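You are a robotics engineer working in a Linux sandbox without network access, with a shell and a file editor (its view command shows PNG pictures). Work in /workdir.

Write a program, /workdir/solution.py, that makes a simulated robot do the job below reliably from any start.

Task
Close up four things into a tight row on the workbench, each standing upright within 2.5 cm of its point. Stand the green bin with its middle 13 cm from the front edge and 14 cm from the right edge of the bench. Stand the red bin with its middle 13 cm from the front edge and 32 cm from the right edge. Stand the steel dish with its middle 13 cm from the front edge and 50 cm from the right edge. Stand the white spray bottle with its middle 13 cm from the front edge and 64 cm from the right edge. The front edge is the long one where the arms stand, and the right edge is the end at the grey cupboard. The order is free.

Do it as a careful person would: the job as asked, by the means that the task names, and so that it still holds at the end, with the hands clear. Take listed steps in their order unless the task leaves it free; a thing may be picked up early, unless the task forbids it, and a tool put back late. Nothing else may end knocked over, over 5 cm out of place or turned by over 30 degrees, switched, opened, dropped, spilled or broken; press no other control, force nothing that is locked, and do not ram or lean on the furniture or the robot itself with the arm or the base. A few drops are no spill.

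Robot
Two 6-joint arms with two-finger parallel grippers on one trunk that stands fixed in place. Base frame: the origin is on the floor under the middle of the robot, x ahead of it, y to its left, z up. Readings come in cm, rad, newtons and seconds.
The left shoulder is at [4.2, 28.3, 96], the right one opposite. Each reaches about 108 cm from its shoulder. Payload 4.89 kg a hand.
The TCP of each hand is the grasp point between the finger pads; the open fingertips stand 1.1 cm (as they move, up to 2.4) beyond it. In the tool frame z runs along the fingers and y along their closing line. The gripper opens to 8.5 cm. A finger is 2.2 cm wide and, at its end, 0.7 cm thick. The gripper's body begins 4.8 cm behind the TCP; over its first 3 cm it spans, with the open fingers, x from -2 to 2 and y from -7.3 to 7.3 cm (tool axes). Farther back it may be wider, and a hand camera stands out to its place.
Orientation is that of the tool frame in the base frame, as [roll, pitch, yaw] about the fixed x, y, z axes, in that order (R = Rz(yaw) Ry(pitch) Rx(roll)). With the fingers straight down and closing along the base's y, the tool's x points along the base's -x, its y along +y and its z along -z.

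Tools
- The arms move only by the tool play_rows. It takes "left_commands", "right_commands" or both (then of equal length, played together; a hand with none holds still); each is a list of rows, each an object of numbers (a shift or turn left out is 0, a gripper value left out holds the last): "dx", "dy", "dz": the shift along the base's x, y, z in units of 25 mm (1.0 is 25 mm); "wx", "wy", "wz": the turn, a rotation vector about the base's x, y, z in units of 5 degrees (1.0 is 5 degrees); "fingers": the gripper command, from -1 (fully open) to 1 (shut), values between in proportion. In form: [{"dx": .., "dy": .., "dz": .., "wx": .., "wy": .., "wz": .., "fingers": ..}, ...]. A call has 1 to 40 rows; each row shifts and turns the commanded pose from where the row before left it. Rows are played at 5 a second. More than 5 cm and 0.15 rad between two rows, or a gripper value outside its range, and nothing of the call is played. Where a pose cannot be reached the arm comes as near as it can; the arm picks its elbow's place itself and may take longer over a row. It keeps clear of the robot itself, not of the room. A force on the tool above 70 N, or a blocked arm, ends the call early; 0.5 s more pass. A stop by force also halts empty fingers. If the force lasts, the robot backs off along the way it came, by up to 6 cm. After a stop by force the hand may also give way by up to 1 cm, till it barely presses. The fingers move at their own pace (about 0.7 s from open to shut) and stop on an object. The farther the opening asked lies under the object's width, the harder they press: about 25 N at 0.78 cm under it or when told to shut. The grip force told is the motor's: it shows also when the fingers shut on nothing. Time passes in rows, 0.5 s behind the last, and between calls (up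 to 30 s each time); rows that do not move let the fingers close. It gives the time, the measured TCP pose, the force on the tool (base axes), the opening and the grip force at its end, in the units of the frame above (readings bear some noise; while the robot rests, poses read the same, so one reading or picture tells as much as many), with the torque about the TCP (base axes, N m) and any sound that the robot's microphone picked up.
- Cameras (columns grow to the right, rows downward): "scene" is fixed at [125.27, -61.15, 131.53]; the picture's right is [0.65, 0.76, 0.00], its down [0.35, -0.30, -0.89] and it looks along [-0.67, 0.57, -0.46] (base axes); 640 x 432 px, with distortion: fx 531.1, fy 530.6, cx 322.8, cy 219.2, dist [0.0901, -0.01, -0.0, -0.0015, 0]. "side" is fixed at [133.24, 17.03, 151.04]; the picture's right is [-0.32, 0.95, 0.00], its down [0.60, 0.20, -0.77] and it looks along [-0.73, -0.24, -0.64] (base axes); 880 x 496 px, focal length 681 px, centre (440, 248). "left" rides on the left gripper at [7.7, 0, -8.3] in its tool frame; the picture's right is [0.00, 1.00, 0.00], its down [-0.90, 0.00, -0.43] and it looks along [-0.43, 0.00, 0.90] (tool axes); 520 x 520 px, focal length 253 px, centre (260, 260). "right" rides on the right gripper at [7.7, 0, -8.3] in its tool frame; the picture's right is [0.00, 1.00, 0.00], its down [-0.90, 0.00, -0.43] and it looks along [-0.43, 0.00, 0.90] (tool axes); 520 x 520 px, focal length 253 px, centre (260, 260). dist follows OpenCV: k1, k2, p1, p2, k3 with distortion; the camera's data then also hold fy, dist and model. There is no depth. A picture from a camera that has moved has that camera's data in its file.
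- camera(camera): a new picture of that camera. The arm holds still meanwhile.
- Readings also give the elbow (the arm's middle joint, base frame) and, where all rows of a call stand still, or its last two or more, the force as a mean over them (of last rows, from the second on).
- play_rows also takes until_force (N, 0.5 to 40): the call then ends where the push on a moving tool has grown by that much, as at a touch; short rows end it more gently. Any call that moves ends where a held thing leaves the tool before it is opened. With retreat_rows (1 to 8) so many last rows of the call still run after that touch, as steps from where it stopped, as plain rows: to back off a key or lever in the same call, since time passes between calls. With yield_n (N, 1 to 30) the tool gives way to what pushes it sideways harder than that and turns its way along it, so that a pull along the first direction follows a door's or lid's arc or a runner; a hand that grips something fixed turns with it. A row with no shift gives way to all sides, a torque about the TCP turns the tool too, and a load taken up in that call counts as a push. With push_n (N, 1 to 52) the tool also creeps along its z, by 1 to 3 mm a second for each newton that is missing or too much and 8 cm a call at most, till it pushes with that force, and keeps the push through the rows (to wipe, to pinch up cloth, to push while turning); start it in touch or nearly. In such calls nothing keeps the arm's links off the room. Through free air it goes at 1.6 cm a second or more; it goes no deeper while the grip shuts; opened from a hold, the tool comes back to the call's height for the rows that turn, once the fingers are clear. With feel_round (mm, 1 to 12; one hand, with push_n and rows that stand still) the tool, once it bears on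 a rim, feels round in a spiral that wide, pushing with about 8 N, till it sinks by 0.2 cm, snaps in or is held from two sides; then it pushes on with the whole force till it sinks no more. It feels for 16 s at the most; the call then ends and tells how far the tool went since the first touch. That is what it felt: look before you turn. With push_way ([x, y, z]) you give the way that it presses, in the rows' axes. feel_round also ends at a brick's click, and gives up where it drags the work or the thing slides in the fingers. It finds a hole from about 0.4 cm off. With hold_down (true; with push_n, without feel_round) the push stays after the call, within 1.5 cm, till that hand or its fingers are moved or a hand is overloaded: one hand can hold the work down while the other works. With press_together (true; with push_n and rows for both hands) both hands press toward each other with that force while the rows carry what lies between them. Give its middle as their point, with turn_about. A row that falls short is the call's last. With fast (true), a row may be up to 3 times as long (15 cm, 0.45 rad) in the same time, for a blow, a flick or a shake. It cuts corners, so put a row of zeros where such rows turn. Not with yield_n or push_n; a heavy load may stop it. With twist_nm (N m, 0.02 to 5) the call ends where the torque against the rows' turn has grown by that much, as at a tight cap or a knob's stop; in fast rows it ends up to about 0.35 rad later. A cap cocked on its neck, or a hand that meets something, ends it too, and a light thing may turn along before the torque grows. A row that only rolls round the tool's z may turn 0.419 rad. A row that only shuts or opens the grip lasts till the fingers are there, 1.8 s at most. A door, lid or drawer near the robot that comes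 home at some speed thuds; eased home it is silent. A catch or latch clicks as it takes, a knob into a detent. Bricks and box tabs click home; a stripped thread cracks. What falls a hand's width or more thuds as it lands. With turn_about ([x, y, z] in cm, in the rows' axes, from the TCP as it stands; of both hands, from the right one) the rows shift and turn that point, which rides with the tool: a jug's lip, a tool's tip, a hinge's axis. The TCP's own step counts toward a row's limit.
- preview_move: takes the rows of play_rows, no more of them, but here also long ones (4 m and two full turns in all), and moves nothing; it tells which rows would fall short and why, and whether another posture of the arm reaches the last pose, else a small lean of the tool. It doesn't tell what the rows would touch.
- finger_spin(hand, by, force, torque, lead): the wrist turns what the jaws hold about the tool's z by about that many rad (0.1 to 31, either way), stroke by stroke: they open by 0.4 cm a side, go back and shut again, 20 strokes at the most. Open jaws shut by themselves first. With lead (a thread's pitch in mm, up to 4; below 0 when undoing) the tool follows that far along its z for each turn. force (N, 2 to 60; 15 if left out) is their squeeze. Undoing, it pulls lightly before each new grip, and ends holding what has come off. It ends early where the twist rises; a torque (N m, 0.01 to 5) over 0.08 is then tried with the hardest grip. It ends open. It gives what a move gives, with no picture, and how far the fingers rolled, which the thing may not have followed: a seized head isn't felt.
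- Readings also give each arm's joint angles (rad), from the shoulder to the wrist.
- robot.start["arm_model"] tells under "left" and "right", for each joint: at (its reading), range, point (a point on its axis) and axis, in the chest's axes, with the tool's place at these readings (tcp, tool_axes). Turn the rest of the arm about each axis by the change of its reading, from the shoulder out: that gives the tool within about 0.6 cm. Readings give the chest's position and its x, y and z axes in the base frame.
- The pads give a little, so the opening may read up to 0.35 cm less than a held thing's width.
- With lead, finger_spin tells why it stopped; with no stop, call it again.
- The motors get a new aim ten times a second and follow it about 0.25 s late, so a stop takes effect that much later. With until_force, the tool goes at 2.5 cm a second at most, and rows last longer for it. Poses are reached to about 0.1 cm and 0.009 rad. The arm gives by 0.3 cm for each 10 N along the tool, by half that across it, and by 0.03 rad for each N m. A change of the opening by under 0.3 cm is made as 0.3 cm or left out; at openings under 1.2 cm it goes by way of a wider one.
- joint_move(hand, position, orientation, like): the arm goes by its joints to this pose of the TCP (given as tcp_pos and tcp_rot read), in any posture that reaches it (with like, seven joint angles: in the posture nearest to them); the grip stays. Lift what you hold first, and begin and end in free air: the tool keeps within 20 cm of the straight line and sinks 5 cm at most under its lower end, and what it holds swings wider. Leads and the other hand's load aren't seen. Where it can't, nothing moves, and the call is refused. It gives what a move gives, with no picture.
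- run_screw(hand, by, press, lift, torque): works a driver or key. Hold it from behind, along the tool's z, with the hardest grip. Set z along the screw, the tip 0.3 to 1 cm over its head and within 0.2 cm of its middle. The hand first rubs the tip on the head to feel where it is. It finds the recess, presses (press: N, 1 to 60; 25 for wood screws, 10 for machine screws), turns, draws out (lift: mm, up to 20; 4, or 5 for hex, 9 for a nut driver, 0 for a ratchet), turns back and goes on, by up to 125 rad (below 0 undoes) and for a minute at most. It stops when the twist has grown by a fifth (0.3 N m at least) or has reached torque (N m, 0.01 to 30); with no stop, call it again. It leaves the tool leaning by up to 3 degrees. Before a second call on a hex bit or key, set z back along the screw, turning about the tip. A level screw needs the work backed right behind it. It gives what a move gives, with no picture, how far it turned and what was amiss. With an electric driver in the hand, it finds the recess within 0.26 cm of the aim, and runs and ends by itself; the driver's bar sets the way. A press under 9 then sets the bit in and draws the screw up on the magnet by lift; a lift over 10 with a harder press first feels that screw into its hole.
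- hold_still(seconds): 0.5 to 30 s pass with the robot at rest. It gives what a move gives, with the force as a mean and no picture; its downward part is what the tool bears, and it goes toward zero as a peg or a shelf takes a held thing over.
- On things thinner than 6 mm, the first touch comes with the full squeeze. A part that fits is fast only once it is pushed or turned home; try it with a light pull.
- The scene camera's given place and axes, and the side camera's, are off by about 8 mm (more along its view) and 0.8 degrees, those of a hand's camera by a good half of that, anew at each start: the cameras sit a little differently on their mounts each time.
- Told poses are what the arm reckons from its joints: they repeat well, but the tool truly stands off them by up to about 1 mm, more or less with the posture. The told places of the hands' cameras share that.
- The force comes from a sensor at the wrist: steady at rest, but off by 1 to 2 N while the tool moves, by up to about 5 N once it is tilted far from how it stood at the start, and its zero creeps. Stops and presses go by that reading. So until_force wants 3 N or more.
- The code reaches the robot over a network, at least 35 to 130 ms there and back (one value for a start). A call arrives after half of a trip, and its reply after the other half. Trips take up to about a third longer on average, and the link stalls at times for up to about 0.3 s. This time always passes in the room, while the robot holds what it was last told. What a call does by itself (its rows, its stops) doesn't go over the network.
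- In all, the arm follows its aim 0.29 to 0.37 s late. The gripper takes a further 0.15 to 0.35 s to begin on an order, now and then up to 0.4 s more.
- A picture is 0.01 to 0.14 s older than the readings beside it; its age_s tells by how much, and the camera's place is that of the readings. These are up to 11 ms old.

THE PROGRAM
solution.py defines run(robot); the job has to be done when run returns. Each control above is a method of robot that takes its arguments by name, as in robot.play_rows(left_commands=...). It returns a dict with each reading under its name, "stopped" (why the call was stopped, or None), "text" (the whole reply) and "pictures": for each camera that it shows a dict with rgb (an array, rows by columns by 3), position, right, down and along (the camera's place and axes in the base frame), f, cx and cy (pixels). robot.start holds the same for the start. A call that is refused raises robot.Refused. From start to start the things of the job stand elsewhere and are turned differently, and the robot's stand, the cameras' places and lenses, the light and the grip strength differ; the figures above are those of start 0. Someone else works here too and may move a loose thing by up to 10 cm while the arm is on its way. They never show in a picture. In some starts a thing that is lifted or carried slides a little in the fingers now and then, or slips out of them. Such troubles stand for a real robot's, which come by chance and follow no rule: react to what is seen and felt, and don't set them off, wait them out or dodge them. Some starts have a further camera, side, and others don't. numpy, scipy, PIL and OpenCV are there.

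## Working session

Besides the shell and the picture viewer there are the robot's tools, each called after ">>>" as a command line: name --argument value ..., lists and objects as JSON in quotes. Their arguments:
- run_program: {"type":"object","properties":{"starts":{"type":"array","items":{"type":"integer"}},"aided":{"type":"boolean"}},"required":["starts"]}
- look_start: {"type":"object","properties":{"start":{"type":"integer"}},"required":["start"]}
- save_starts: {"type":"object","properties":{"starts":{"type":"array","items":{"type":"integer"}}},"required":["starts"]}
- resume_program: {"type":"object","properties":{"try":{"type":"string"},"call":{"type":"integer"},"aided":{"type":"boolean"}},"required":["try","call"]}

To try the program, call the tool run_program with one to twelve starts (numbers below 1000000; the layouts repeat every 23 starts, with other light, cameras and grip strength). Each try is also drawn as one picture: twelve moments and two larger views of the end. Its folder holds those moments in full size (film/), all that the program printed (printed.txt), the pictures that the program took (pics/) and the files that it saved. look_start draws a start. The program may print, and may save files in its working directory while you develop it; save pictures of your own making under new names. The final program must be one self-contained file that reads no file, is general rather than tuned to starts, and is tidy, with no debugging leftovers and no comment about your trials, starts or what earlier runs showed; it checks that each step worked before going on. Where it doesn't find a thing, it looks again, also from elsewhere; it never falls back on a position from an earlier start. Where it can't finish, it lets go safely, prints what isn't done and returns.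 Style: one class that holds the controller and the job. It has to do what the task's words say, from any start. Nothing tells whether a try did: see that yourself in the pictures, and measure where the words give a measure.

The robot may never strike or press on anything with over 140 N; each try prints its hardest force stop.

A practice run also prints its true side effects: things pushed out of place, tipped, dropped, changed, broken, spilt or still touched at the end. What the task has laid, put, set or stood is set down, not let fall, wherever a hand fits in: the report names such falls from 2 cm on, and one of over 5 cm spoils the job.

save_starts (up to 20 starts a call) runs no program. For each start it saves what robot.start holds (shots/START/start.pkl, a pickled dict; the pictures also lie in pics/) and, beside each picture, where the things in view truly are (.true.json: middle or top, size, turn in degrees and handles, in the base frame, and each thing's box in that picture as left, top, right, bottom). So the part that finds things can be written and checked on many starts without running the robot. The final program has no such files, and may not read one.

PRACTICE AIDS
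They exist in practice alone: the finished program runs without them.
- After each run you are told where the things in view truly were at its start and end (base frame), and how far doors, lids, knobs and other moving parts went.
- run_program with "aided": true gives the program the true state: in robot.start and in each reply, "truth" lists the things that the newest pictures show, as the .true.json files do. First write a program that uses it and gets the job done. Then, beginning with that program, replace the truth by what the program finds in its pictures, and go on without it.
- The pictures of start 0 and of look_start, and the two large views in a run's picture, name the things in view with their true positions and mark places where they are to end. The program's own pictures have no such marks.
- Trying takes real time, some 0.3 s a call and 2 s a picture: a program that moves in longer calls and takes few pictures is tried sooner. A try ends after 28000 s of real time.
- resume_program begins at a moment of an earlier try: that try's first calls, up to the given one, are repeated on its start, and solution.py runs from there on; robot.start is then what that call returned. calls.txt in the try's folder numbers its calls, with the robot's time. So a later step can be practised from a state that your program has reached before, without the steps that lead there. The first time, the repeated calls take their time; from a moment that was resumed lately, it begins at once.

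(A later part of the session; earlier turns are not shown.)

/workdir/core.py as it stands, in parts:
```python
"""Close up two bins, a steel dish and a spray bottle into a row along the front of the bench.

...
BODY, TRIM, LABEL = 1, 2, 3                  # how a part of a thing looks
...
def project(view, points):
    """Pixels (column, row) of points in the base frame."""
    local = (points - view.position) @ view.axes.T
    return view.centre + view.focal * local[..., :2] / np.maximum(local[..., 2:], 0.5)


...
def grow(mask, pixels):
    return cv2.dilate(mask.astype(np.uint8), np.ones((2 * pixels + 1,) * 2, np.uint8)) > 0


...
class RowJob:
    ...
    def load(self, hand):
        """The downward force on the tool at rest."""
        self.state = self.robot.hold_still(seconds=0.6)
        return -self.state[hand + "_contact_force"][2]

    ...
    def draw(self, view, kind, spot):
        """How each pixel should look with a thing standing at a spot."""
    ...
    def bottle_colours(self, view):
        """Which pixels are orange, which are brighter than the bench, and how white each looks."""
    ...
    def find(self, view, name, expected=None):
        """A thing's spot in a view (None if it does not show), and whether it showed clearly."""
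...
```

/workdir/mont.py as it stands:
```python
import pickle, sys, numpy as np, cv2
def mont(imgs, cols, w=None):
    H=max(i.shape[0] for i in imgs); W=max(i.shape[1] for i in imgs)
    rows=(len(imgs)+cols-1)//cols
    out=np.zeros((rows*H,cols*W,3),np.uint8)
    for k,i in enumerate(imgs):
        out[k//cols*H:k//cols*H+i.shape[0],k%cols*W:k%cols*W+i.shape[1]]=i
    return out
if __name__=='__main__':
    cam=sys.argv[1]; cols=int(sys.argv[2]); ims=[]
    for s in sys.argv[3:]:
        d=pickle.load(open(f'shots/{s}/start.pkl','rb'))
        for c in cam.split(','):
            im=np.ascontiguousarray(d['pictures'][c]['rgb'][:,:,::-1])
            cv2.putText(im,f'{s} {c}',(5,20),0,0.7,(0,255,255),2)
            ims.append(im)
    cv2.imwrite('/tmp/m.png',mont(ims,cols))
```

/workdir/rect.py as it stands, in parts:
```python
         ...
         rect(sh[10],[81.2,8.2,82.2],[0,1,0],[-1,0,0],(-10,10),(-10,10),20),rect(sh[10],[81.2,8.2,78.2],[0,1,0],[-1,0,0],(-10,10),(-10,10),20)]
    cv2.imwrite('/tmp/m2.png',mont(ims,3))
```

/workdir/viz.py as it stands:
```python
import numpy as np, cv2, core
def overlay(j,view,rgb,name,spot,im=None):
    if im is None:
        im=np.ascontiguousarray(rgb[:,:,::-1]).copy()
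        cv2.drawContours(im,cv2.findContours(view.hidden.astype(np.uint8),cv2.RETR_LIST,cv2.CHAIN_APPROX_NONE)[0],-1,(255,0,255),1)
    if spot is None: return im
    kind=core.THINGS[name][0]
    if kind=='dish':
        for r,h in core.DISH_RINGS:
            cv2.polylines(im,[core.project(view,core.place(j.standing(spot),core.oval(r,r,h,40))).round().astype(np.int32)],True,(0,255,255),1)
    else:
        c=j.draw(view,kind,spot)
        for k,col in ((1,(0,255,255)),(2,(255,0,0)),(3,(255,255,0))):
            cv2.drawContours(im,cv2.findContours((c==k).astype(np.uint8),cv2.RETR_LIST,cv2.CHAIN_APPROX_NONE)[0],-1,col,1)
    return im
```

```bash
cd /workdir; sed -n 420,940p core.py
```

```text
        keep = (facing > 0.85) & (np.linalg.norm(points - view.position[:2], axis=1) < 50.0)
        return points[keep], strength[rows, columns][keep]

    @staticmethod
    def densest(values, weights):
        """The value that most weight gathers round, and which values lie near it."""
        bins = np.arange(values.min() - 2.0, values.max() + 2.0, 0.2)
        votes = ndimage.gaussian_filter1d(np.histogram(values, bins, weights=weights)[0], 1.5)
        peak = bins[np.argmax(votes)] + 0.1
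        return votes.max(), np.abs(values - peak) < 0.9

    def fit_front_edge(self, views, doubt=np.inf):
        """Lay the bench's frame along the longest border facing the robot, near its last fit."""
        found = [self.borders(view, self.bench[:2, 0]) for view in views]
        points, weights = (np.concatenate(column) for column in zip(*found))
        keep = np.abs(self.to_bench(points)[:, 0]) < doubt
        points, weights = points[keep], weights[keep]
        if weights.sum() < 3.0:
            return False
        slants = np.tan(np.radians(np.arange(-20.0, 20.0, 0.25)))
        fits = [self.densest(points[:, 0] - slant * points[:, 1], weights) for slant in slants]
        near = max(fits, key=lambda fit: fit[0])[1]
        slant, x = np.polyfit(points[near, 1], points[near, 0], 1, w=np.sqrt(weights[near]))
        y, z = self.bench[1:3, 3]
        self.bench = frame((x + slant * y, y, z), -np.degrees(np.arctan(slant)))
        return weights[near].sum() > 3.0

    def right_edge(self, view):
        """How far along the bench's y its right edge shows in a view, or None."""
        points, weights = self.borders(view, self.bench[:2, 1])
        local = self.to_bench(points)
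        keep = (local[:, 0] > 0.5) & (local[:, 0] < 10.0)
        if not keep.any():
            return None
        values, weights = local[keep, 1], weights[keep]
        near = self.densest(values, weights)[1]
        if weights[near].sum() <= 0.8:
            return None
        return np.average(values[near], weights=weights[near])

    def find_bench(self):
        """Calibrate the cameras and measure the bench; gives the views taken along its front."""
        first = {hand: self.view_of(hand, self.state["pictures"][hand]) for hand in HANDS}
        for hand in HANDS:
            raised = self.tcp(hand)
            raised[2, 3] = max(raised[2, 3] + 3.0, USUAL_HEIGHT + TRAVEL_HEIGHT + 2.0)
            self.move(hand, [raised])
            self.calibrate(hand, [first[hand], self.snap(hand)])
        views = [self.snap(hand) for hand in HANDS]
        for inward, leftward in ((0.0, 0.0), (15.0, -30.0), (-15.0, -30.0), (0.0, 30.0)):
            if self.fit_front_edge(views):
                break
            views.append(self.look_from(inward, leftward))
        else:
            raise RuntimeError("the bench's front edge was not found")
        for leftward in (-35.0, -50.0, -65.0, -20.0):
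            edge = self.right_edge(self.look_from(5.0, leftward))
            if edge is not None:
                break
        else:
            raise RuntimeError("the bench's right edge was not found")
        self.bench = self.bench @ frame((0.0, edge, 0.0))
        # Seen from over the bench, the side faces of its top are hidden and cannot mislead.
        views = [self.look_from(5.0, leftward) for leftward in (3.0, 14.0, 26.0, 50.0, 74.0)]
        self.measure_height(views[:3])
        self.fit_front_edge(views, doubt=3.0)
        self.bench = self.bench @ frame((0.0, self.right_edge(views[0]) or 0.0, 0.0))
        return views

    def measure_height(self, views):
        """Triangulate the right edge; the height changes if all views agree that it is off."""
        sights = []
        for view in views:
            edge = self.right_edge(view)
            if edge is not None:
                aside = self.to_bench(view.position[:2])[1] - edge
                sights.append((edge, aside / (view.position[2] - self.bench[2, 3])))
        rises = [(sights[0][0] - edge) / (lean - sights[0][1]) for edge, lean in sights[1:]]
        if len(rises) > 1 and (min(rises) > 1.5 or max(rises) < -1.5):
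            self.bench[2, 3] += rises[-1]

    # ------------------------------------------------------------------ finding the things

    def standing(self, spot):
        """The pose of a thing that stands at a spot."""
        return frame((spot[0], spot[1], self.bench[2, 3]), spot[2])

    def on_bench(self, xy):
        local = self.to_bench(xy)
        return (local[..., 0] > 0.0) & (local[..., 0] < WORK_DEPTH) & (local[..., 1] > 0.0)

    def draw(self, view, kind, spot):
        """How each pixel should look with a thing standing at a spot."""
        pose = self.standing(spot)
        canvas = np.zeros(view.light.shape, np.uint8)
        for look, corners, facing in PARTS[kind]:
            corners = place(pose, corners)
            if facing is None or (view.position - corners[0]) @ pose[:3, :3] @ facing > 0.0:
                fill(canvas, project(view, corners), look)
        return canvas

    def fit_shape(self, view, kind, evidence, seeds):
        """The spot, sought from the best seeds, at which a shape covers the most evidence."""
        for image in evidence.values():
            image[view.hidden] = 0.0

        def cost(spot):
            canvas = self.draw(view, kind, spot)
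            x, y, w, h = cv2.boundingRect(canvas)
            part = np.s_[y:y + h, x:x + w]
            return -sum(float(image[part][canvas[part] == look].sum())
                        for look, image in evidence.items())

        def refine(spot, size):
            simplex = spot + size * np.r_[np.zeros((1, 3)), np.diag([1.0, 1.0, 8.0])]
            return optimize.minimize(cost, spot, method="Nelder-Mead", options={
                "initial_simplex": simplex, "xatol": 0.08, "fatol": np.inf, "maxfev": 60}).x

        spots = [np.array(seed) for seed in seeds if seed is not None]
        for count, size in ((12, 2.0), (3, 0.8), (1, 0.3)):
            spots = [refine(spot, size) for spot in sorted(spots, key=cost)[:count]]
        return np.r_[spots[0][:2], wrap(spots[0][2])]

    def share_in_view(self, view, points):
        """The share of some points that a view shows."""
        pixels = np.round(project(view, points)).astype(int)
        inside = ((pixels >= 0) & (pixels < view.light.shape[::-1])).all(1)
        return np.count_nonzero(~view.hidden[pixels[inside, 1], pixels[inside, 0]]) / len(points)

    @staticmethod
    def blobs(mask, least):
        """The middles of a mask's largest patches."""
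        _, _, stats, middles = cv2.connectedComponentsWithStats(mask.astype(np.uint8))
        order = 1 + np.argsort(-stats[1:, cv2.CC_STAT_AREA])
        return [middles[k] for k in order[:8] if stats[k, cv2.CC_STAT_AREA] >= least]

    def find_bin(self, view, name, expected):
        """A bin, by the outline of its colour."""
        over_red, over_blue = blur(view.over_red, 0.8), blur(view.over_blue, 0.8)
        green = (over_red > 0.22) & (over_blue > 0.24)
        red = (over_red < -0.27) & (np.abs(over_blue) < 0.25)
        own, other = (green, red) if name == "green bin" else (red, green)
        own = ndimage.binary_fill_holes(ndimage.binary_opening(own & ~view.hidden))
        middles = [on_level(view, blob, self.bench[2, 3] + 8.0) for blob in self.blobs(own, 1000)]
        seeds = [(*xy, yaw) for xy in middles if self.on_bench(xy) for yaw in range(0, 360, 30)]
        if not seeds:
            return None
        evidence = {BODY: np.where(own, 1.0, np.where(other, -0.3, -1.0))}
        spot = self.fit_shape(view, "bin", evidence, seeds + [expected])
        canvas = self.draw(view, "bin", spot)
        body = (canvas == BODY) & ~view.hidden
        inside = body & ~other
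        if inside.sum() < 1000 or own[inside].mean() < 0.85 or not self.on_bench(spot[:2]):
            return None
        around = grow(canvas, 8) & ~grow(canvas, 2) & ~view.hidden & ~other
        rim = place(self.standing(spot), oval(11.75, 7.5, 12.5, 24, 0.4))
        clear = own[body].mean() > 0.88 and own[around].sum() < 0.15 * around.sum()
        return spot, clear and self.share_in_view(view, rim) > 0.6

    def find_dish(self, view, expected):
        """The dish, by the circles of its rim and its floor.

        The picture is mapped onto the level of each circle, and every point there is scored by
        how much of the circle round it runs along fine lines.
        """
        step, half = 0.15, 45.0
        offsets = np.arange(-half, half, step)
        xy = view.position[:2] + np.stack(np.meshgrid(offsets, offsets), -1)
        span = np.arange(-56, 57) * step
        spokes = span + 1j * span[:, None]
        usable = ~view.hidden & ~view.vivid
        scores = []
        for radius, height in DISH_RINGS:
            level = np.dstack([xy, np.full(xy.shape[:2], self.bench[2, 3] + height)])
            pixels = project(view, level).astype(np.float32)
            shown = cv2.remap(usable.astype(np.uint8), pixels, None, cv2.INTER_NEAREST) > 0
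            light = cv2.remap(view.light, pixels, None, cv2.INTER_LINEAR)
            slope = (slopes(light, 0.7) - slopes(light, 2.5)) @ (1.0, 1.0j)
            lines = slope ** 2 / (np.abs(slope) ** 2 + 0.025 ** 2) * ~grow(~shown, 3)
            ring = np.exp(-0.5 * ((np.abs(spokes) - radius) / 0.13) ** 2)
            ring = ring / ring.sum() * np.exp(2j * np.angle(spokes))
            scores.append(cv2.filter2D(lines.real, -1, ring.real)
                          + cv2.filter2D(lines.imag, -1, ring.imag))
        score = (0.65 * scores[0] + 0.35 * scores[1]) * self.on_bench(xy)
        best = np.unravel_index(np.argmax(score), score.shape)
        enough = 0.15 if apart(xy[best], expected) < 1.5 else 0.27
        if score[best] < enough or scores[1][best] < 0.1:
            return None
        return np.r_[xy[best], 0.0], score[best] > 0.38

    def bottle_colours(self, view):
        """Which pixels are orange, which are brighter than the bench, and how white each looks."""
        over_red, over_blue = blur(view.over_red, 0.7), blur(view.over_blue, 0.7)
        light = blur(view.light, 0.7)
        plain = np.maximum(np.abs(over_red), np.abs(over_blue)) < 0.2
        pixels = np.argwhere(plain & ~view.hidden)
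        top = tuple(pixels[self.on_bench(on_level(view, pixels[:, ::-1], self.bench[2, 3]))].T)
        if len(top[0]) < 500:
            return np.zeros((3, *light.shape), bool)
        # The grey top shows the camera's colour cast, which glare bleaches out.
        unclipped = np.clip((WHITE - light) / 0.25, 0.0, 1.0)
        over_red = over_red - unclipped * np.median(over_red[top])
        over_blue = over_blue - unclipped * np.median(over_blue[top])
        orange = (over_blue > 0.13) & (-2.0 * over_blue < over_red) & (over_red < 0.45 * over_blue)
        orange &= (light > 3.7) & ~view.hidden
        plain &= ~orange
        bright = plain & (light > np.median(light[top]) + 0.04)
        white = np.tanh((light - blur(light, 5.0)) / 0.05) * plain - 0.6 * ~bright - 0.6 * ~plain
        return orange, bright, white

    def find_bottle(self, view, expected):
        """The bottle, by its orange parts and its white outline."""
        orange, bright, white = self.bottle_colours(view)
        blobs, seeds = self.blobs(orange, 25), []
        for blob, mark, yaw in itertools.product(blobs, BOTTLE_MARKS, range(0, 360, 30)):
            xy = on_level(view, blob, self.bench[2, 3] + mark[2]) - place(frame(yaw=yaw), mark)[:2]
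            if self.on_bench(xy):
                seeds.append((*xy, yaw))
        if not seeds:
            return None
        evidence = {BODY: white, TRIM: np.where(orange, 2.5, -2.0),
                    LABEL: np.where(orange, 2.0, -0.5)}
        spot = self.fit_shape(view, "bottle", evidence, seeds + [expected])
        canvas = self.draw(view, "bottle", spot) * ~view.hidden
        body, trim, label = (canvas == look for look in (BODY, TRIM, LABEL))
        explained = orange[grow(trim | label, 3)].sum() / max(1, orange[grow(canvas, 10)].sum())
        enough = 0.45 if apart(spot, expected) < 1.5 else 0.6
        if body.sum() < 300 or bright[body].mean() < enough or explained < 0.75:
            return None
        trim_match, label_match = (orange[part].mean() if part.sum() > least else 0.0
                                   for part, least in ((trim, 150), (label, 300)))
        if max(trim_match, label_match) < enough or not self.on_bench(spot[:2]):
            return None
        head = place(self.standing(spot), np.linspace(BOTTLE_MARKS[0], (2.0, 0.0, 26.0), 8))
        return spot, trim_match > 0.55 and explained > 0.85 and self.share_in_view(view, head) > 0.7

    def find(self, view, name, expected=None):
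        """A thing's spot in a view (None if it does not show), and whether it showed clearly."""
        kind = THINGS[name][0]
        if kind == "bin":
            found = self.find_bin(view, name, expected)
        else:
            found = (self.find_dish if kind == "dish" else self.find_bottle)(view, expected)
        return found or (None, False)

    def take_stock(self, view):
        """Note what a view shows in passing: things still in place, and hints at the others."""
        for name in THINGS:
            if name in self.fresh:
                continue
            spot, clear = self.find(view, name, self.spots.get(name))
            if clear and apart(spot, self.spots.get(name)) < 1.0:
                self.fresh.add(name)
            elif spot is not None and (clear or name not in self.hints):
                self.hints[name] = spot

    def confirm(self, name, guess, hand):
        """Look for a thing round a guess, till it shows clearly there or alike from two sides."""
        if guess is None:
            return False
        glimpsed = False
        for offset in VIEWPOINTS[THINGS[name][0]]:
            view = self.look_from(*(self.to_bench(guess[:2]) + offset), hand)
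            spot, clear = self.find(view, name, guess)
            off = apart(spot, guess)
            if (clear and off < 4.0) or (glimpsed and off < 1.0):
                self.spots[name] = spot
                self.hints.pop(name, None)
                self.fresh.add(name)
                self.take_stock(view)
                return True
            if clear or off < 15.0:
                guess, glimpsed = spot, True
        return False

    def locate(self, name, hand=None):
        """Get a sure, fresh sight of a thing; search the bench if it is not where it was."""
        self.fresh.discard(name)
        for guesses in (self.spots, self.hints):
            if self.confirm(name, guesses.pop(name, None), hand):
                return True
        stations = sorted(range(24, 121, 24), key=lambda y: abs(y - THINGS[name][1][1]))
        for inward, leftward in itertools.product((4.0, -8.0), stations):
            self.take_stock(self.look_from(inward, leftward))
            if self.confirm(name, self.hints.pop(name, None), hand):
                return True
        self.searches[name] += 1
        return False

    # ------------------------------------------------------------------ planning a move

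    def goal(self, name):
        return self.from_bench(*THINGS[name][1])

    def miss(self, name):
        """How far a thing stands from its point."""
        return apart(self.spots.get(name), self.goal(name))

    def room(self, points, name):
        """The least distance from some points to any thing but the named one."""
        least = np.inf
        for other, spot in self.spots.items():
            if other == name:
                continue
            local = place(np.linalg.inv(self.standing(spot)), points)
            for half_x, half_y, corner, foot, top in SOLIDS[THINGS[other][0]]:
                beyond = np.abs(local[:, :2]) - (half_x - corner, half_y - corner)
                aside = np.linalg.norm(np.maximum(beyond, 0.0), axis=1) - corner
                above = np.maximum(foot - local[:, 2], local[:, 2] - top)
                gaps = np.where(above > 0.0, np.hypot(np.maximum(aside, 0.0), above), aside)
                least = min(least, gaps.min())
        return least

    def grips(self, name):
        """Ways to hold a thing: a bin or the dish by its wall, the bottle by the sides of its head.

        Each has the tool's pose in the thing's frame, the opening, how far the TCP lies under the
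        thing's top, that frame's yaw at the start and at the end of the way, and a cost.
        """
        def grip(tool, opening, depth, yaws, cost):
            return SimpleNamespace(tool=tool, opening=opening, depth=depth, yaws=yaws, cost=cost)

        kind, yaw, square = THINGS[name][0], self.spots[name][2], self.bench_yaw()
        if kind == "dish":
            turns = range(0, 121, 30)
            for side, first, last in itertools.product((-1, 1), turns, turns):
                tool = frame((0.0, 7.3 * side, 4.4), roll=-DISH_FLARE * side) @ FINGERS_DOWN
                cost = 0.004 * abs(first - last) + 0.002 * (first + last)
                yield grip(tool, 4.5, 0.2, (square + side * first, square + side * last), cost)
            return
        flip = 0.0 if abs(wrap(yaw - square)) <= 90.0 else 180.0
        yaws = (yaw, square + flip)
        for lean in (0.0, 8.0, 16.0):
            hang = frame(yaw=flip, pitch=-lean) @ FINGERS_DOWN
            if kind == "bottle":
                yield grip(frame((0.0, 0.0, 25.4)) @ hang, 7.0, 1.6, yaws, 0.03 * lean)
                continue
            for side in (-1, 1):
                for opening, depth, cost in ((4.5, 1.8, 0.0), (2.2, 0.4, 0.6)):
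                    tool = frame((0.3, 7.3 * side, 12.5 - depth), roll=-2.0 * side) @ hang
                    yield grip(tool, opening, depth, yaws, cost + 0.03 * lean)

    def route(self, name, end):
        """The corners of a free way for a thing, if possible near the front; None if blocked."""
        start = self.spots[name]
        end = np.r_[end[:2], start[2] + wrap(end[2] - start[2])]
        here, there = self.to_bench(start[:2]), self.to_bench(end[:2])
        bends = sorted([tuple((here + there) / 2.0), (here[0], there[1]), (there[0], here[1])])
        half_x, half_y, corner, _, _ = SOLIDS[THINGS[name][0]][0]
        outline = oval(half_x, half_y, 2.0, 48, max(0.15, corner / half_x))

        def gaps(bend):
            middle = np.r_[self.from_bench(*bend), (start[2] + end[2]) / 2.0]
            spots = np.r_[np.linspace(start, middle, 8), np.linspace(middle, end, 8)]
            return [self.room(place(self.standing(spot), outline), name) for spot in spots]

        for wanted in (1.5, 0.3):
            for bend in bends:
                room = gaps(bend)
                if room[-1] > 0.3 and min(room) >= min(wanted, room[0] - 0.2, room[-1] - 0.2):
                    return np.array([start[:2], self.from_bench(*bend), end[:2]])
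        return None

    def options(self, name, grip, route):
        """A scored plan for each hand that has the reach and the room for a grip along a route."""
        first, last = grip.yaws
        corners = np.c_[route, first + wrap(last - first) * np.array([0.0, 0.5, 1.0])]
        held = [self.standing(spot) @ grip.tool for spot in corners]
        back = frame((0.0, 0.0, -(grip.depth + 5.0)))
        way = np.linspace(corners[:-1], corners[1:], 3).reshape(-1, 3)
        poses = [held[0] @ back, held[-1] @ back] + [self.standing(at) @ grip.tool for at in way]
        shell = hand_points(grip.opening)
        swept = np.concatenate([place(pose, shell) for pose in poses])
        hand_room = min(3.5, self.room(swept, name))
        too_deep = max(0.0, self.to_bench(swept[:, :2])[:, 0].max() - FREE_DEPTH)
        for hand in HANDS:
            links = [self.arm_points(hand, pose) for pose in poses]
            if any(link is None for link in links):
                continue
            arm_room = min(12.0, self.room(np.concatenate(links), name) - ARM_RADIUS)
            room = min(hand_room, arm_room)
            stretch = max(apart(pose[:2, 3], self.arms[hand].base) for pose in held)
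            key = (name, hand, grip.tool.tobytes())
            cost = grip.cost + 0.2 * too_deep + 0.01 * stretch + 0.2 * self.setbacks[key]
            if room > 0.2:
                yield SimpleNamespace(
                    score=room + 0.08 * arm_room - cost, key=key, hand=hand, grip=grip,
                    held=held, back=back, spot=self.spots[name], end=corners[-1])

    def plan(self, name, share):
        """The best hand, grip and way to take a thing a share of the way home; None if blocked."""
        start = self.spots[name]
        end = start[:2] + share * (self.goal(name) - start[:2])
        plans, routes = [], {}
        for grip in self.grips(name):
            yaw = start[2] if THINGS[name][0] == "dish" else grip.yaws[1]
            if yaw not in routes:
                routes[yaw] = self.route(name, np.r_[end, yaw])
            if routes[yaw] is not None:
                plans += self.options(name, grip, routes[yaw])
        return max(plans, key=lambda plan: plan.score, default=None)

    # ------------------------------------------------------------------ moving a thing

    def still_there(self, name, plan):
        """Look from close by whether the thing stands where the plan has it."""
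        view = self.snap(plan.hand)
        spot, _ = self.find(view, name, plan.spot)
        if spot is None:
            return False
        if apart(spot, plan.spot) < 1.2 and abs(wrap(2.0 * (spot[2] - plan.spot[2]))) < 20.0:
            return True
        # A thing that overfills the picture has no sure spot there, but its outline must agree.
        seen, planned = ((self.draw(view, THINGS[name][0], at) > 0) & ~view.hidden
                         for at in (spot, plan.spot))
        return (seen & planned).sum() > 0.88 * (seen | planned).sum()

    def reach_for(self, name, plan):
        """Bring the open fingers round a thing; False if it is gone or something is in the way.

        Where close looks have twice belied a sure sight from above, that sight and touch decide.
        """
        hand, hover = plan.hand, plan.held[0] @ plan.back

        def in_place():
            return self.balks[name] % 3 == 2 or self.still_there(name, plan)

        self.use(hand)
        self.set_opening(hand, plan.grip.opening)
        if not (self.travel(hand, hover) and in_place()):
            return False
        if self.move(hand, [plan.held[0]], 5.0, until_force=5.0) and in_place():
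            return True
        self.move(hand, [hover], 8.0)
        return False

    def carry(self, name, plan):
        """Grip, lift, carry and set down; False if the thing did not hang freely all the way.

        The carry begins with a small dip and ends at once at any change of force, so that a thing
        that has slid down to the bench, or has met another, is not dragged on.
        """
        hand = plan.hand
        way = [frame((0.0, 0.0, LIFT)) @ pose for pose in plan.held]
        empty = self.load(hand)
        self.in_hand = plan
        self.play(hand, [{"fingers": 1.0}])
        self.move(hand, [frame((0.0, 0.0, 0.5)) @ way[0]], 4.0)
        lifted = self.load(hand) - empty > LEAST_WEIGHT
        carried = lifted and self.move(hand, way, 8.0, until_force=3.0)
        self.let_go()
        stands = self.tcp(hand) @ np.linalg.inv(plan.grip.tool @ plan.back)
        self.spots[name] = np.r_[stands[:2, 3], plan.end[2]]
        return carried

    def let_go(self):
        """Set down what is held, by touch, open the fingers and draw the hand back."""
        plan = self.in_hand
        rest = self.tcp(plan.hand)
        rest[2, 3] = plan.held[0][2, 3] - 0.4
        self.move(plan.hand, [rest], 2.0, until_force=6.0)
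        self.set_opening(plan.hand, plan.grip.opening)
        self.in_hand = None
        self.move(plan.hand, [self.tcp(plan.hand) @ plan.back], 8.0)

    def shift(self, name, share):
        """One try at taking a thing home; False if there is no free way for it now."""
        plan = self.plan(name, share)
        if plan is None:
            return False
        self.tries[name] += 1
        still_astray = self.locate(name, plan.hand) and self.miss(name) > SETTLED
        plan = self.plan(name, share) if still_astray else None
        if plan is not None:
            self.fresh.clear()
            reached = self.reach_for(name, plan)
            self.balks[name] = 0 if reached else self.balks[name] + 1
            if not (reached and self.carry(name, plan)):
                self.setbacks[plan.key] += 1
            self.locate(name, plan.hand)
            if self.miss(name) < apart(plan.spot, self.goal(name)) - 3.0:
                self.tries[name] = 0
        return True

    # ------------------------------------------------------------------ the job

    def close_up(self):
        """Look at all the things and move one, again and again, until each is at its point."""
        while True:
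            for name in THINGS:
                if name not in self.fresh and self.searches[name] < MAX_SEARCHES:
                    self.locate(name)
            astray = [name for name in THINGS if name in self.spots
                      and self.miss(name) > SETTLED and self.tries[name] < MAX_TRIES]
            if not any(self.shift(name, share) for share in (1.0, 0.6) for name in astray):
                return

    def run(self):
        """Do the job, take the hands away and say how each thing stands."""
        try:
            for view in self.find_bench():
                self.take_stock(view)
            self.close_up()
        except (RuntimeError, self.robot.Refused) as trouble:
            print("stopped:", trouble)
            if self.in_hand:
                self.let_go()
        for hand in HANDS:
            self.park(hand)
        for name in THINGS:
            if name not in self.fresh:
                print(f"not done: the {name} was not seen standing on the bench")
            else:
                verdict = "done" if self.miss(name) <= TOLERANCE else "not done"
                print(f"{verdict}: the {name} stands {self.miss(name):.1f} cm from its point")


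def run(robot):
    RowJob(robot).run()
```

```bash
cd /workdir; cat vlog.py offb.py dev.py; python3 vlog.py runs/014_start46 3 8 13 14 15 17 25
```

```text
import pickle, sys, numpy as np, cv2, core
from types import SimpleNamespace
from viz import overlay
from mont import mont
def load(run):
    return pickle.load(open(f'{run}/log.pkl','rb'))
def job(L,k):
    e=L['log'][k]; j=core.RowJob(SimpleNamespace(start=L['start'])); j.state=e['state']; j.bench=e['bench'].copy(); j.mount_error=e['mount']; j.spots=dict(e['spots'])
    p=dict(e['pic']); p['rgb']=cv2.imdecode(p['rgb'],1)
    return j,j.view_of(e['hand'],p),p['rgb']
def finder(j,n): return {'bin':j.find_bin,'dish':j.find_dish,'bottle':j.find_bottle}[core.THINGS[n][0]]
if __name__=='__main__':
    L=load(sys.argv[1]); ims=[]
    for k in map(int,sys.argv[3:]):
        j,v,rgb=job(L,k); im=overlay(j,v,rgb,None,None); txt=str(k)
        for n in core.THINGS:
            r=j.find(v,n,j.spots.get(n))
            if r[0] is not None: overlay(j,v,rgb,n,r[0],im); txt+=f" {n[:2]}{'C' if r[1] else 'r'}"
        cv2.putText(im,txt,(5,20),0,0.6,(0,255,255),2); ims.append(im)
    cv2.imwrite('/tmp/m1.png',mont(ims,int(sys.argv[2])))
import sys, vlog, numpy as np, core
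from multiprocessing import Pool
def one(a):
    run,k,n=a; L=vlog.load(run); j,v,rgb=vlog.job(L,k); j.dbg=None
    old=j.spots.get(n); r=j.find(v,n,old); r=None if r[0] is None else r
    if r is None and (old is None or j.share_in_view(v,np.array([[old[0],old[1],78+(26 if n[1]=='p' else 4)]]))==0): return None
    return f"{run} {k} {L['log'][k]['hand'][0]} z={v.tool[2,3]:.0f} {None if r is None else ('C' if r[1] else 'r')} {None if r is None else np.round(r[0],1)} old {None if old is None else np.round(old,1)} {j.dbg}"
if __name__=='__main__':
    n=[k for k in core.THINGS if k.startswith(sys.argv[1])][0]; jobs=[]
    for a in sys.argv[2:]:
        run,*rg=a.split(':'); N=len(vlog.load(run)['log'])
        jobs+=[(run,k,n) for k in range(int(rg[0]) if rg else 7,min(N,int(rg[1]) if rg else N))]
    with Pool() as p:
        for r in p.imap(one,jobs):
            if r: print(r)


# ---- development wrapper
import pickle, time as _t
_out=open('dev.txt','w') if __name__!='solution' or True else None
def dprint(*a): print(*a, file=_out, flush=True)
class Dev(RowJob):
    def __init__(s, robot):
        s.log = []; s.sure = set(); s.truth = {}
        super().__init__(robot)
    def play(s, hand, rows, **g):
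        ok = super().play(hand, rows, **g)
        st = s.state
        if not ok or g or 'fingers' in (rows[0] if rows else {}) or s.in_hand:
            dprint(f"  t={st['time']} {hand} rows={len(rows)} {g} pos={st[hand+'_tcp_pos']} F={st[hand+'_contact_force']} T={st[hand+'_ft_torque']} w={st[hand+'_gripper_width']} g={st[hand+'_grasp_force']} stop={st['stopped']}", [(k, v) for k, v in st.items() if 'sound' in k or 'hear' in k])
        return ok
    def load(s, hand):
        f = super().load(hand); dprint('  load', f, s.state[hand+'_ft_torque']); return f
    def snap(s, hand):
        r = s.robot.camera(camera=hand)
        s.truth = {t['name']: t for t in r.get('truth') or []}
        s.log.append(dict(hand=hand, pic=r['pictures'][hand], truth=s.truth, state={k: v for k, v in s.state.items() if k not in ('pictures', 'truth')},
                          bench=s.bench.copy(), mount=dict(s.mount_error), spots=dict(s.spots)))
        v = s.view_of(hand, r['pictures'][hand]); v.k = len(s.log)-1
        return v
    def take_stock(s, view):
        f, h = set(s.fresh), dict(s.hints); super().take_stock(view)
        dprint(f"  stock {view.k}: fresh+ {[n[:5] for n in s.fresh-f]} hints", {n[:5]: np.round(v,1).tolist() for n, v in s.hints.items() if h.get(n) is not v})
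    def confirm(s, name, guess, hand):
        if guess is None: return False
        k = len(s.log); ok = super().confirm(name, guess, hand); n = len(s.log)-k
        dprint(f"view {len(s.log)-1} {s.log[-1]['hand']} t={s.state['time']} confirm {name} {ok} {'LOOKS='+str(n) if n > 1 else ''}", np.round(s.spots[name],1) if ok else np.round(guess,1), 'MOVED '+str(np.round(guess,1)) if ok and name in s.sure and apart(guess, s.spots[name]) > 1.5 else '')
        if ok: s.sure.add(name)
        return ok
    def measure_height(s, views):
        dprint('EDGES', [s.right_edge(v) for v in views]); super().measure_height(views)
    def find(s, view, name, expected=None):
        s.found = super().find(view, name, expected); return s.found
    def still_there(s, name, plan):
        ok = super().still_there(name, plan)
        dprint(f"view {len(s.log)-1} check {name}: {ok}", s.found[0] is not None and np.round(s.found[0]-plan.spot, 1), getattr(s, 'dbg', '') if name[0] == 's' else '')
        return ok
    def reach_for(s, name, plan):
        e = Rotation.from_matrix(plan.held[0][:3,:3] @ FINGERS_DOWN[:3,:3].T).as_euler('xyz', degrees=True)
        dprint(f"PLAN {name} {plan.hand} score={plan.score:.1f} open={plan.grip.opening} at {np.round(plan.held[0][:3,3],1)} rpy {np.round(e)} -> {np.round(plan.held[-1][:3,3],1)} end {np.round(plan.end,1)}")
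        return super().reach_for(name, plan)
    def carry(s, name, plan):
        ok = super().carry(name, plan); dprint('CARRY', name, ok); return ok
    def find_bench(s):
        v = super().find_bench(); dprint('BENCH', np.round(s.bench[:3,3],2), round(s.bench_yaw(),2), {h: np.round(e,2).tolist() for h, e in s.mount_error.items()}); return v

def run(robot):
    job = Dev(robot)
    try:
        job.run()
    finally:
        for e in job.log:
            e['pic'] = dict(e['pic']); e['pic']['rgb'] = cv2.imencode('.png', e['pic']['rgb'])[1]
        pickle.dump(dict(log=job.log, start={k: v for k, v in robot.start.items() if k != 'pictures'}), open('log.pkl', 'wb'))
        dprint('cpu', _t.process_time())
```

View /workdir/runs/014_start46/film.png

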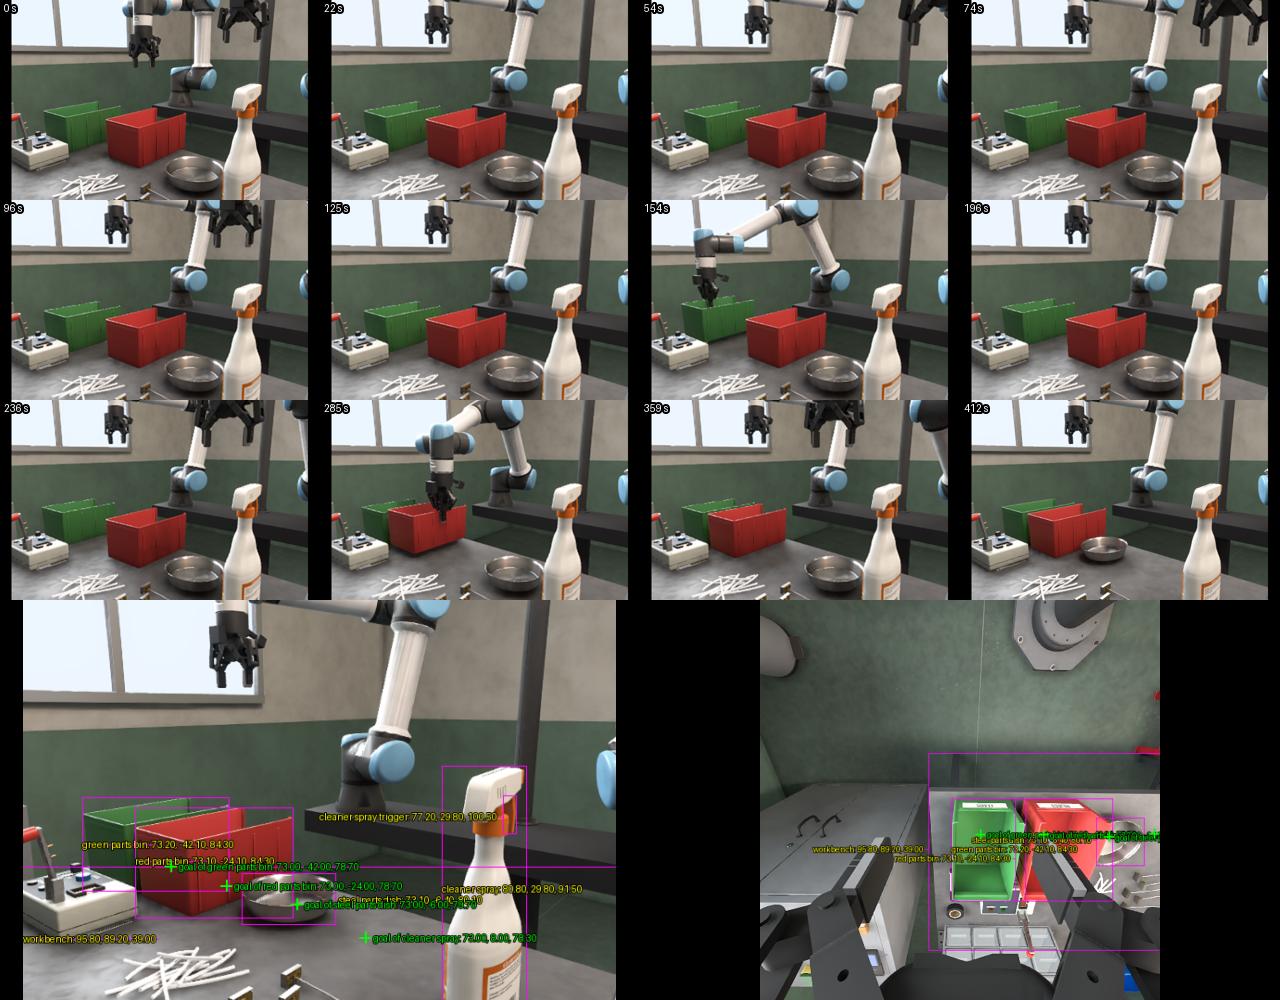

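View /tmp/m1.png

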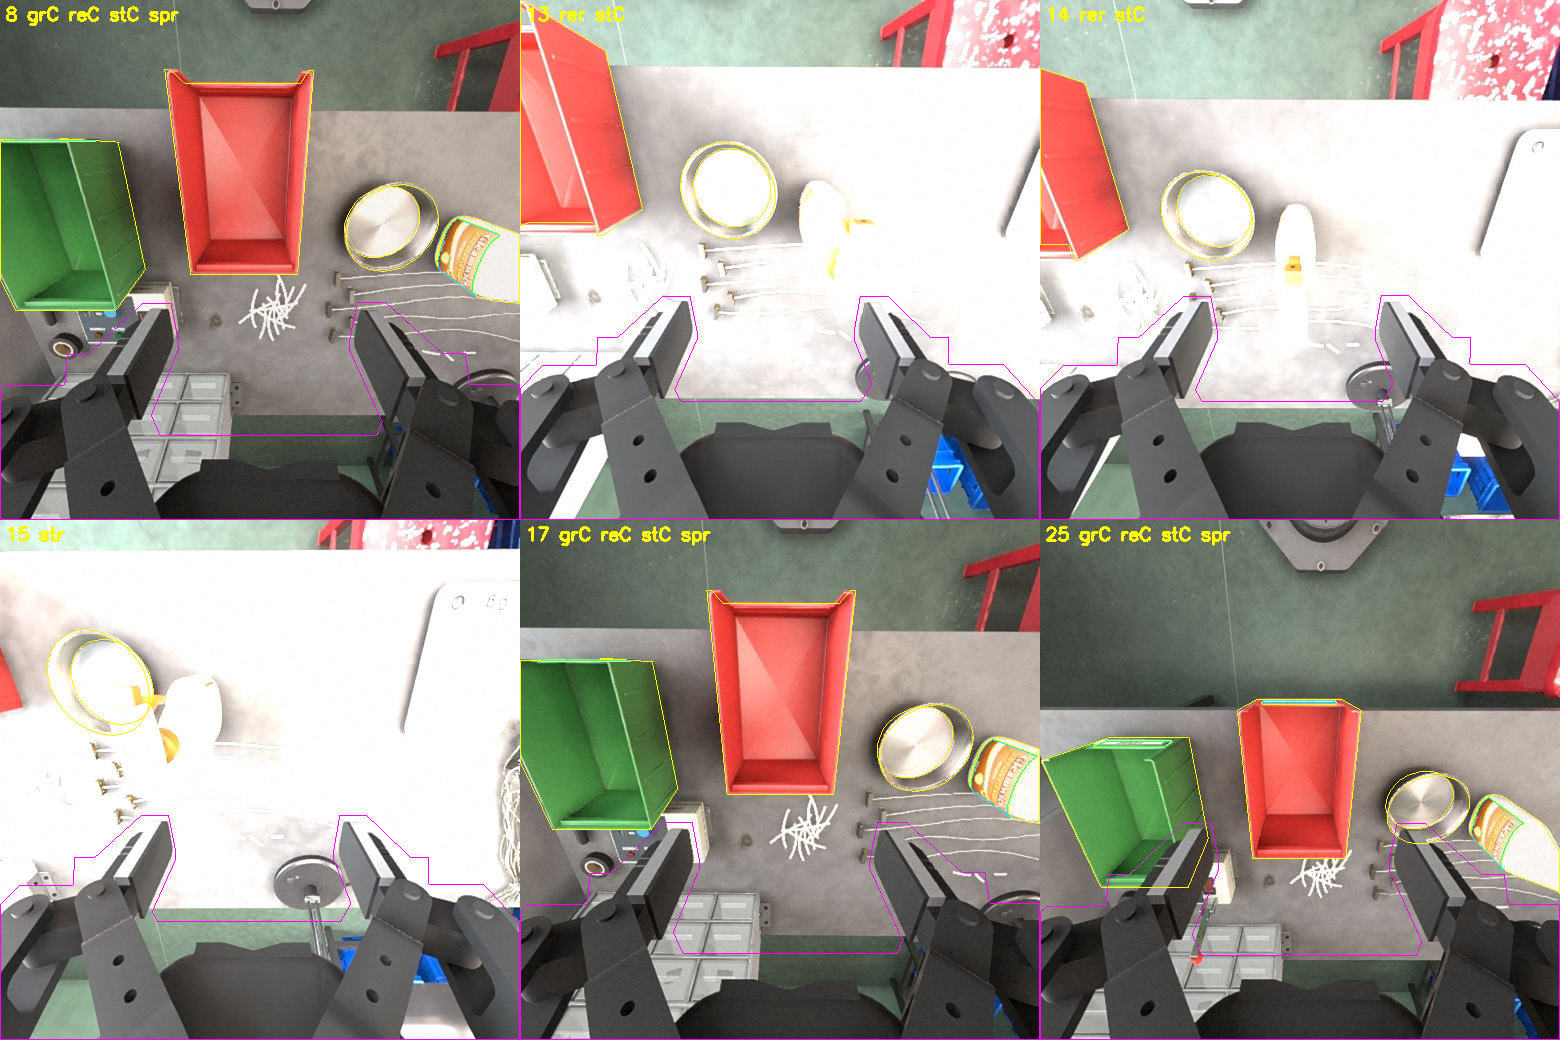

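```bash
cd /workdir; cat > bdbg.py <<'EOF'
import sys, vlog, numpy as np, core, cv2, itertools
from core import *
from mont import mont
def stats(j,view,spot):
    orange, bright, white = j.bottle_colours(view)
    canvas = j.draw(view, "bottle", spot) * ~view.hidden
    body, trim, label = (canvas == look for look in (BODY, TRIM, LABEL))
    explained = orange[grow(trim | label, 3)].sum() / max(1, orange[grow(canvas, 10)].sum())
    return dict(body=body.sum(), bright=round(bright[body].mean(),2), expl=round(explained,2), trimN=trim.sum(), trim=round(orange[trim].mean(),2), labN=label.sum(), lab=round(orange[label].mean(),2) if label.sum() else None), orange, bright, canvas
if __name__=='__main__':
    L=vlog.load(sys.argv[1]); true=np.array(eval(sys.argv[2])); ims=[]
    for k in map(int,sys.argv[3:]):
        j,v,rgb=vlog.job(L,k)
        got=[]
        fs=j.fit_shape
        def wrapf(*a):
            s=fs(*a); got.append(s); return s
        j.fit_shape=wrapf
        r=j.find(v,'spray bottle',true)
        print(k, r, 'fit', np.round(got,1))
        if got: print('   fit ',stats(j,v,got[0])[0])
        st,orange,bright,canvas=stats(j,v,true); print('   true',st)
        c=project(v,np.array([true[0],true[1],78+18.]))
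        x0=int(np.clip(c[0]-100,0,320)); y0=int(np.clip(c[1]-100,0,320))
        a=cv2.resize(rgb[y0:y0+200,x0:x0+200,::-1],None,fx=2,fy=2,interpolation=cv2.INTER_CUBIC)
        m=np.dstack([bright*120,bright*120+orange*120,orange*255]).astype(np.uint8)
        b=cv2.resize(m[y0:y0+200,x0:x0+200],None,fx=2,fy=2,interpolation=cv2.INTER_NEAREST)
        ims+=[a,b]
    cv2.imwrite('/tmp/m2.png',mont(ims,4))
EOF
python3 bdbg.py runs/014_start46 "[80.8,29.8,0]" 8 13 14 15 17 25
```

```text
8 (array([81.99715466, 30.17367685,  1.45766435]), False) fit [[82.  30.2  1.5]]
   fit  {'body': np.int64(3093), 'bright': np.float64(0.99), 'expl': np.float64(1.0), 'trimN': np.int64(0), 'trim': np.float64(nan), 'labN': np.int64(2558), 'lab': np.float64(0.81)}
   true {'body': np.int64(3059), 'bright': np.float64(0.89), 'expl': np.float64(1.0), 'trimN': np.int64(0), 'trim': np.float64(nan), 'labN': np.int64(2662), 'lab': np.float64(0.69)}
13 (None, False) fit [[107.2   0.5  91.4]]
   fit  {'body': np.int64(153), 'bright': np.float64(0.0), 'expl': np.float64(0.0), 'trimN': np.int64(0), 'trim': np.float64(nan), 'labN': np.int64(0), 'lab': None}
   true {'body': np.int64(5373), 'bright': np.float64(0.0), 'expl': np.float64(1.0), 'trimN': np.int64(1110), 'trim': np.float64(0.39), 'labN': np.int64(408), 'lab': np.float64(0.15)}
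14 (None, False) fit [[105.3   6.6  90.4]]
   fit  {'body': np.int64(97), 'bright': np.float64(0.0), 'expl': np.float64(0.0), 'trimN': np.int64(0), 'trim': np.float64(nan), 'labN': np.int64(0), 'lab': None}
   true {'body': np.int64(4031), 'bright': np.float64(0.0), 'expl': np.float64(1.0), 'trimN': np.int64(660), 'trim': np.float64(0.73), 'labN': np.int64(87), 'lab': np.float64(0.09)}
15 (None, False) fit [[108.5  16.8 -56.8]]
   fit  {'body': np.int64(137), 'bright': np.float64(0.0), 'expl': np.float64(0.0), 'trimN': np.int64(0), 'trim': np.float64(nan), 'labN': np.int64(0), 'lab': None}
   true {'body': np.int64(8509), 'bright': np.float64(0.0), 'expl': np.float64(0.88), 'trimN': np.int64(1563), 'trim': np.float64(0.54), 'labN': np.int64(0), 'lab': None}
17 (array([82.00320877, 30.26559057,  2.0096351 ]), False) fit [[82.  30.3  2. ]]
   fit  {'body': np.int64(1950), 'bright': np.float64(0.97), 'expl': np.float64(1.0), 'trimN': np.int64(0), 'trim': np.float64(nan), 'labN': np.int64(2757), 'lab': np.float64(0.83)}
   true {'body': np.int64(1921), 'bright': np.float64(0.8), 'expl': np.float64(0.99), 'trimN': np.int64(0), 'trim': np.float64(nan), 'labN': np.int64(2868), 'lab': np.float64(0.69)}
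25 (array([82.12496169, 30.15366864,  2.36692475]), False) fit [[82.1 30.2  2.4]]
   fit  {'body': np.int64(3464), 'bright': np.float64(0.99), 'expl': np.float64(1.0), 'trimN': np.int64(0), 'trim': np.float64(nan), 'labN': np.int64(1911), 'lab': np.float64(0.83)}
   true {'body': np.int64(3475), 'bright': np.float64(0.82), 'expl': np.float64(1.0), 'trimN': np.int64(0), 'trim': np.float64(nan), 'labN': np.int64(2048), 'lab': np.float64(0.68)}/workdir/bdbg.py:9: RuntimeWarning: Mean of empty slice.
  return dict(body=body.sum(), bright=round(bright[body].mean(),2), expl=round(explained,2), trimN=trim.sum(), trim=round(orange[trim].mean(),2), labN=label.sum(), lab=round(orange[label].mean(),2) if label.sum() else None), orange, bright, canvas
numpy/_core/_methods.py:144: RuntimeWarning: invalid value encountered in scalar divide
  ret = ret.dtype.type(ret / rcount)
```

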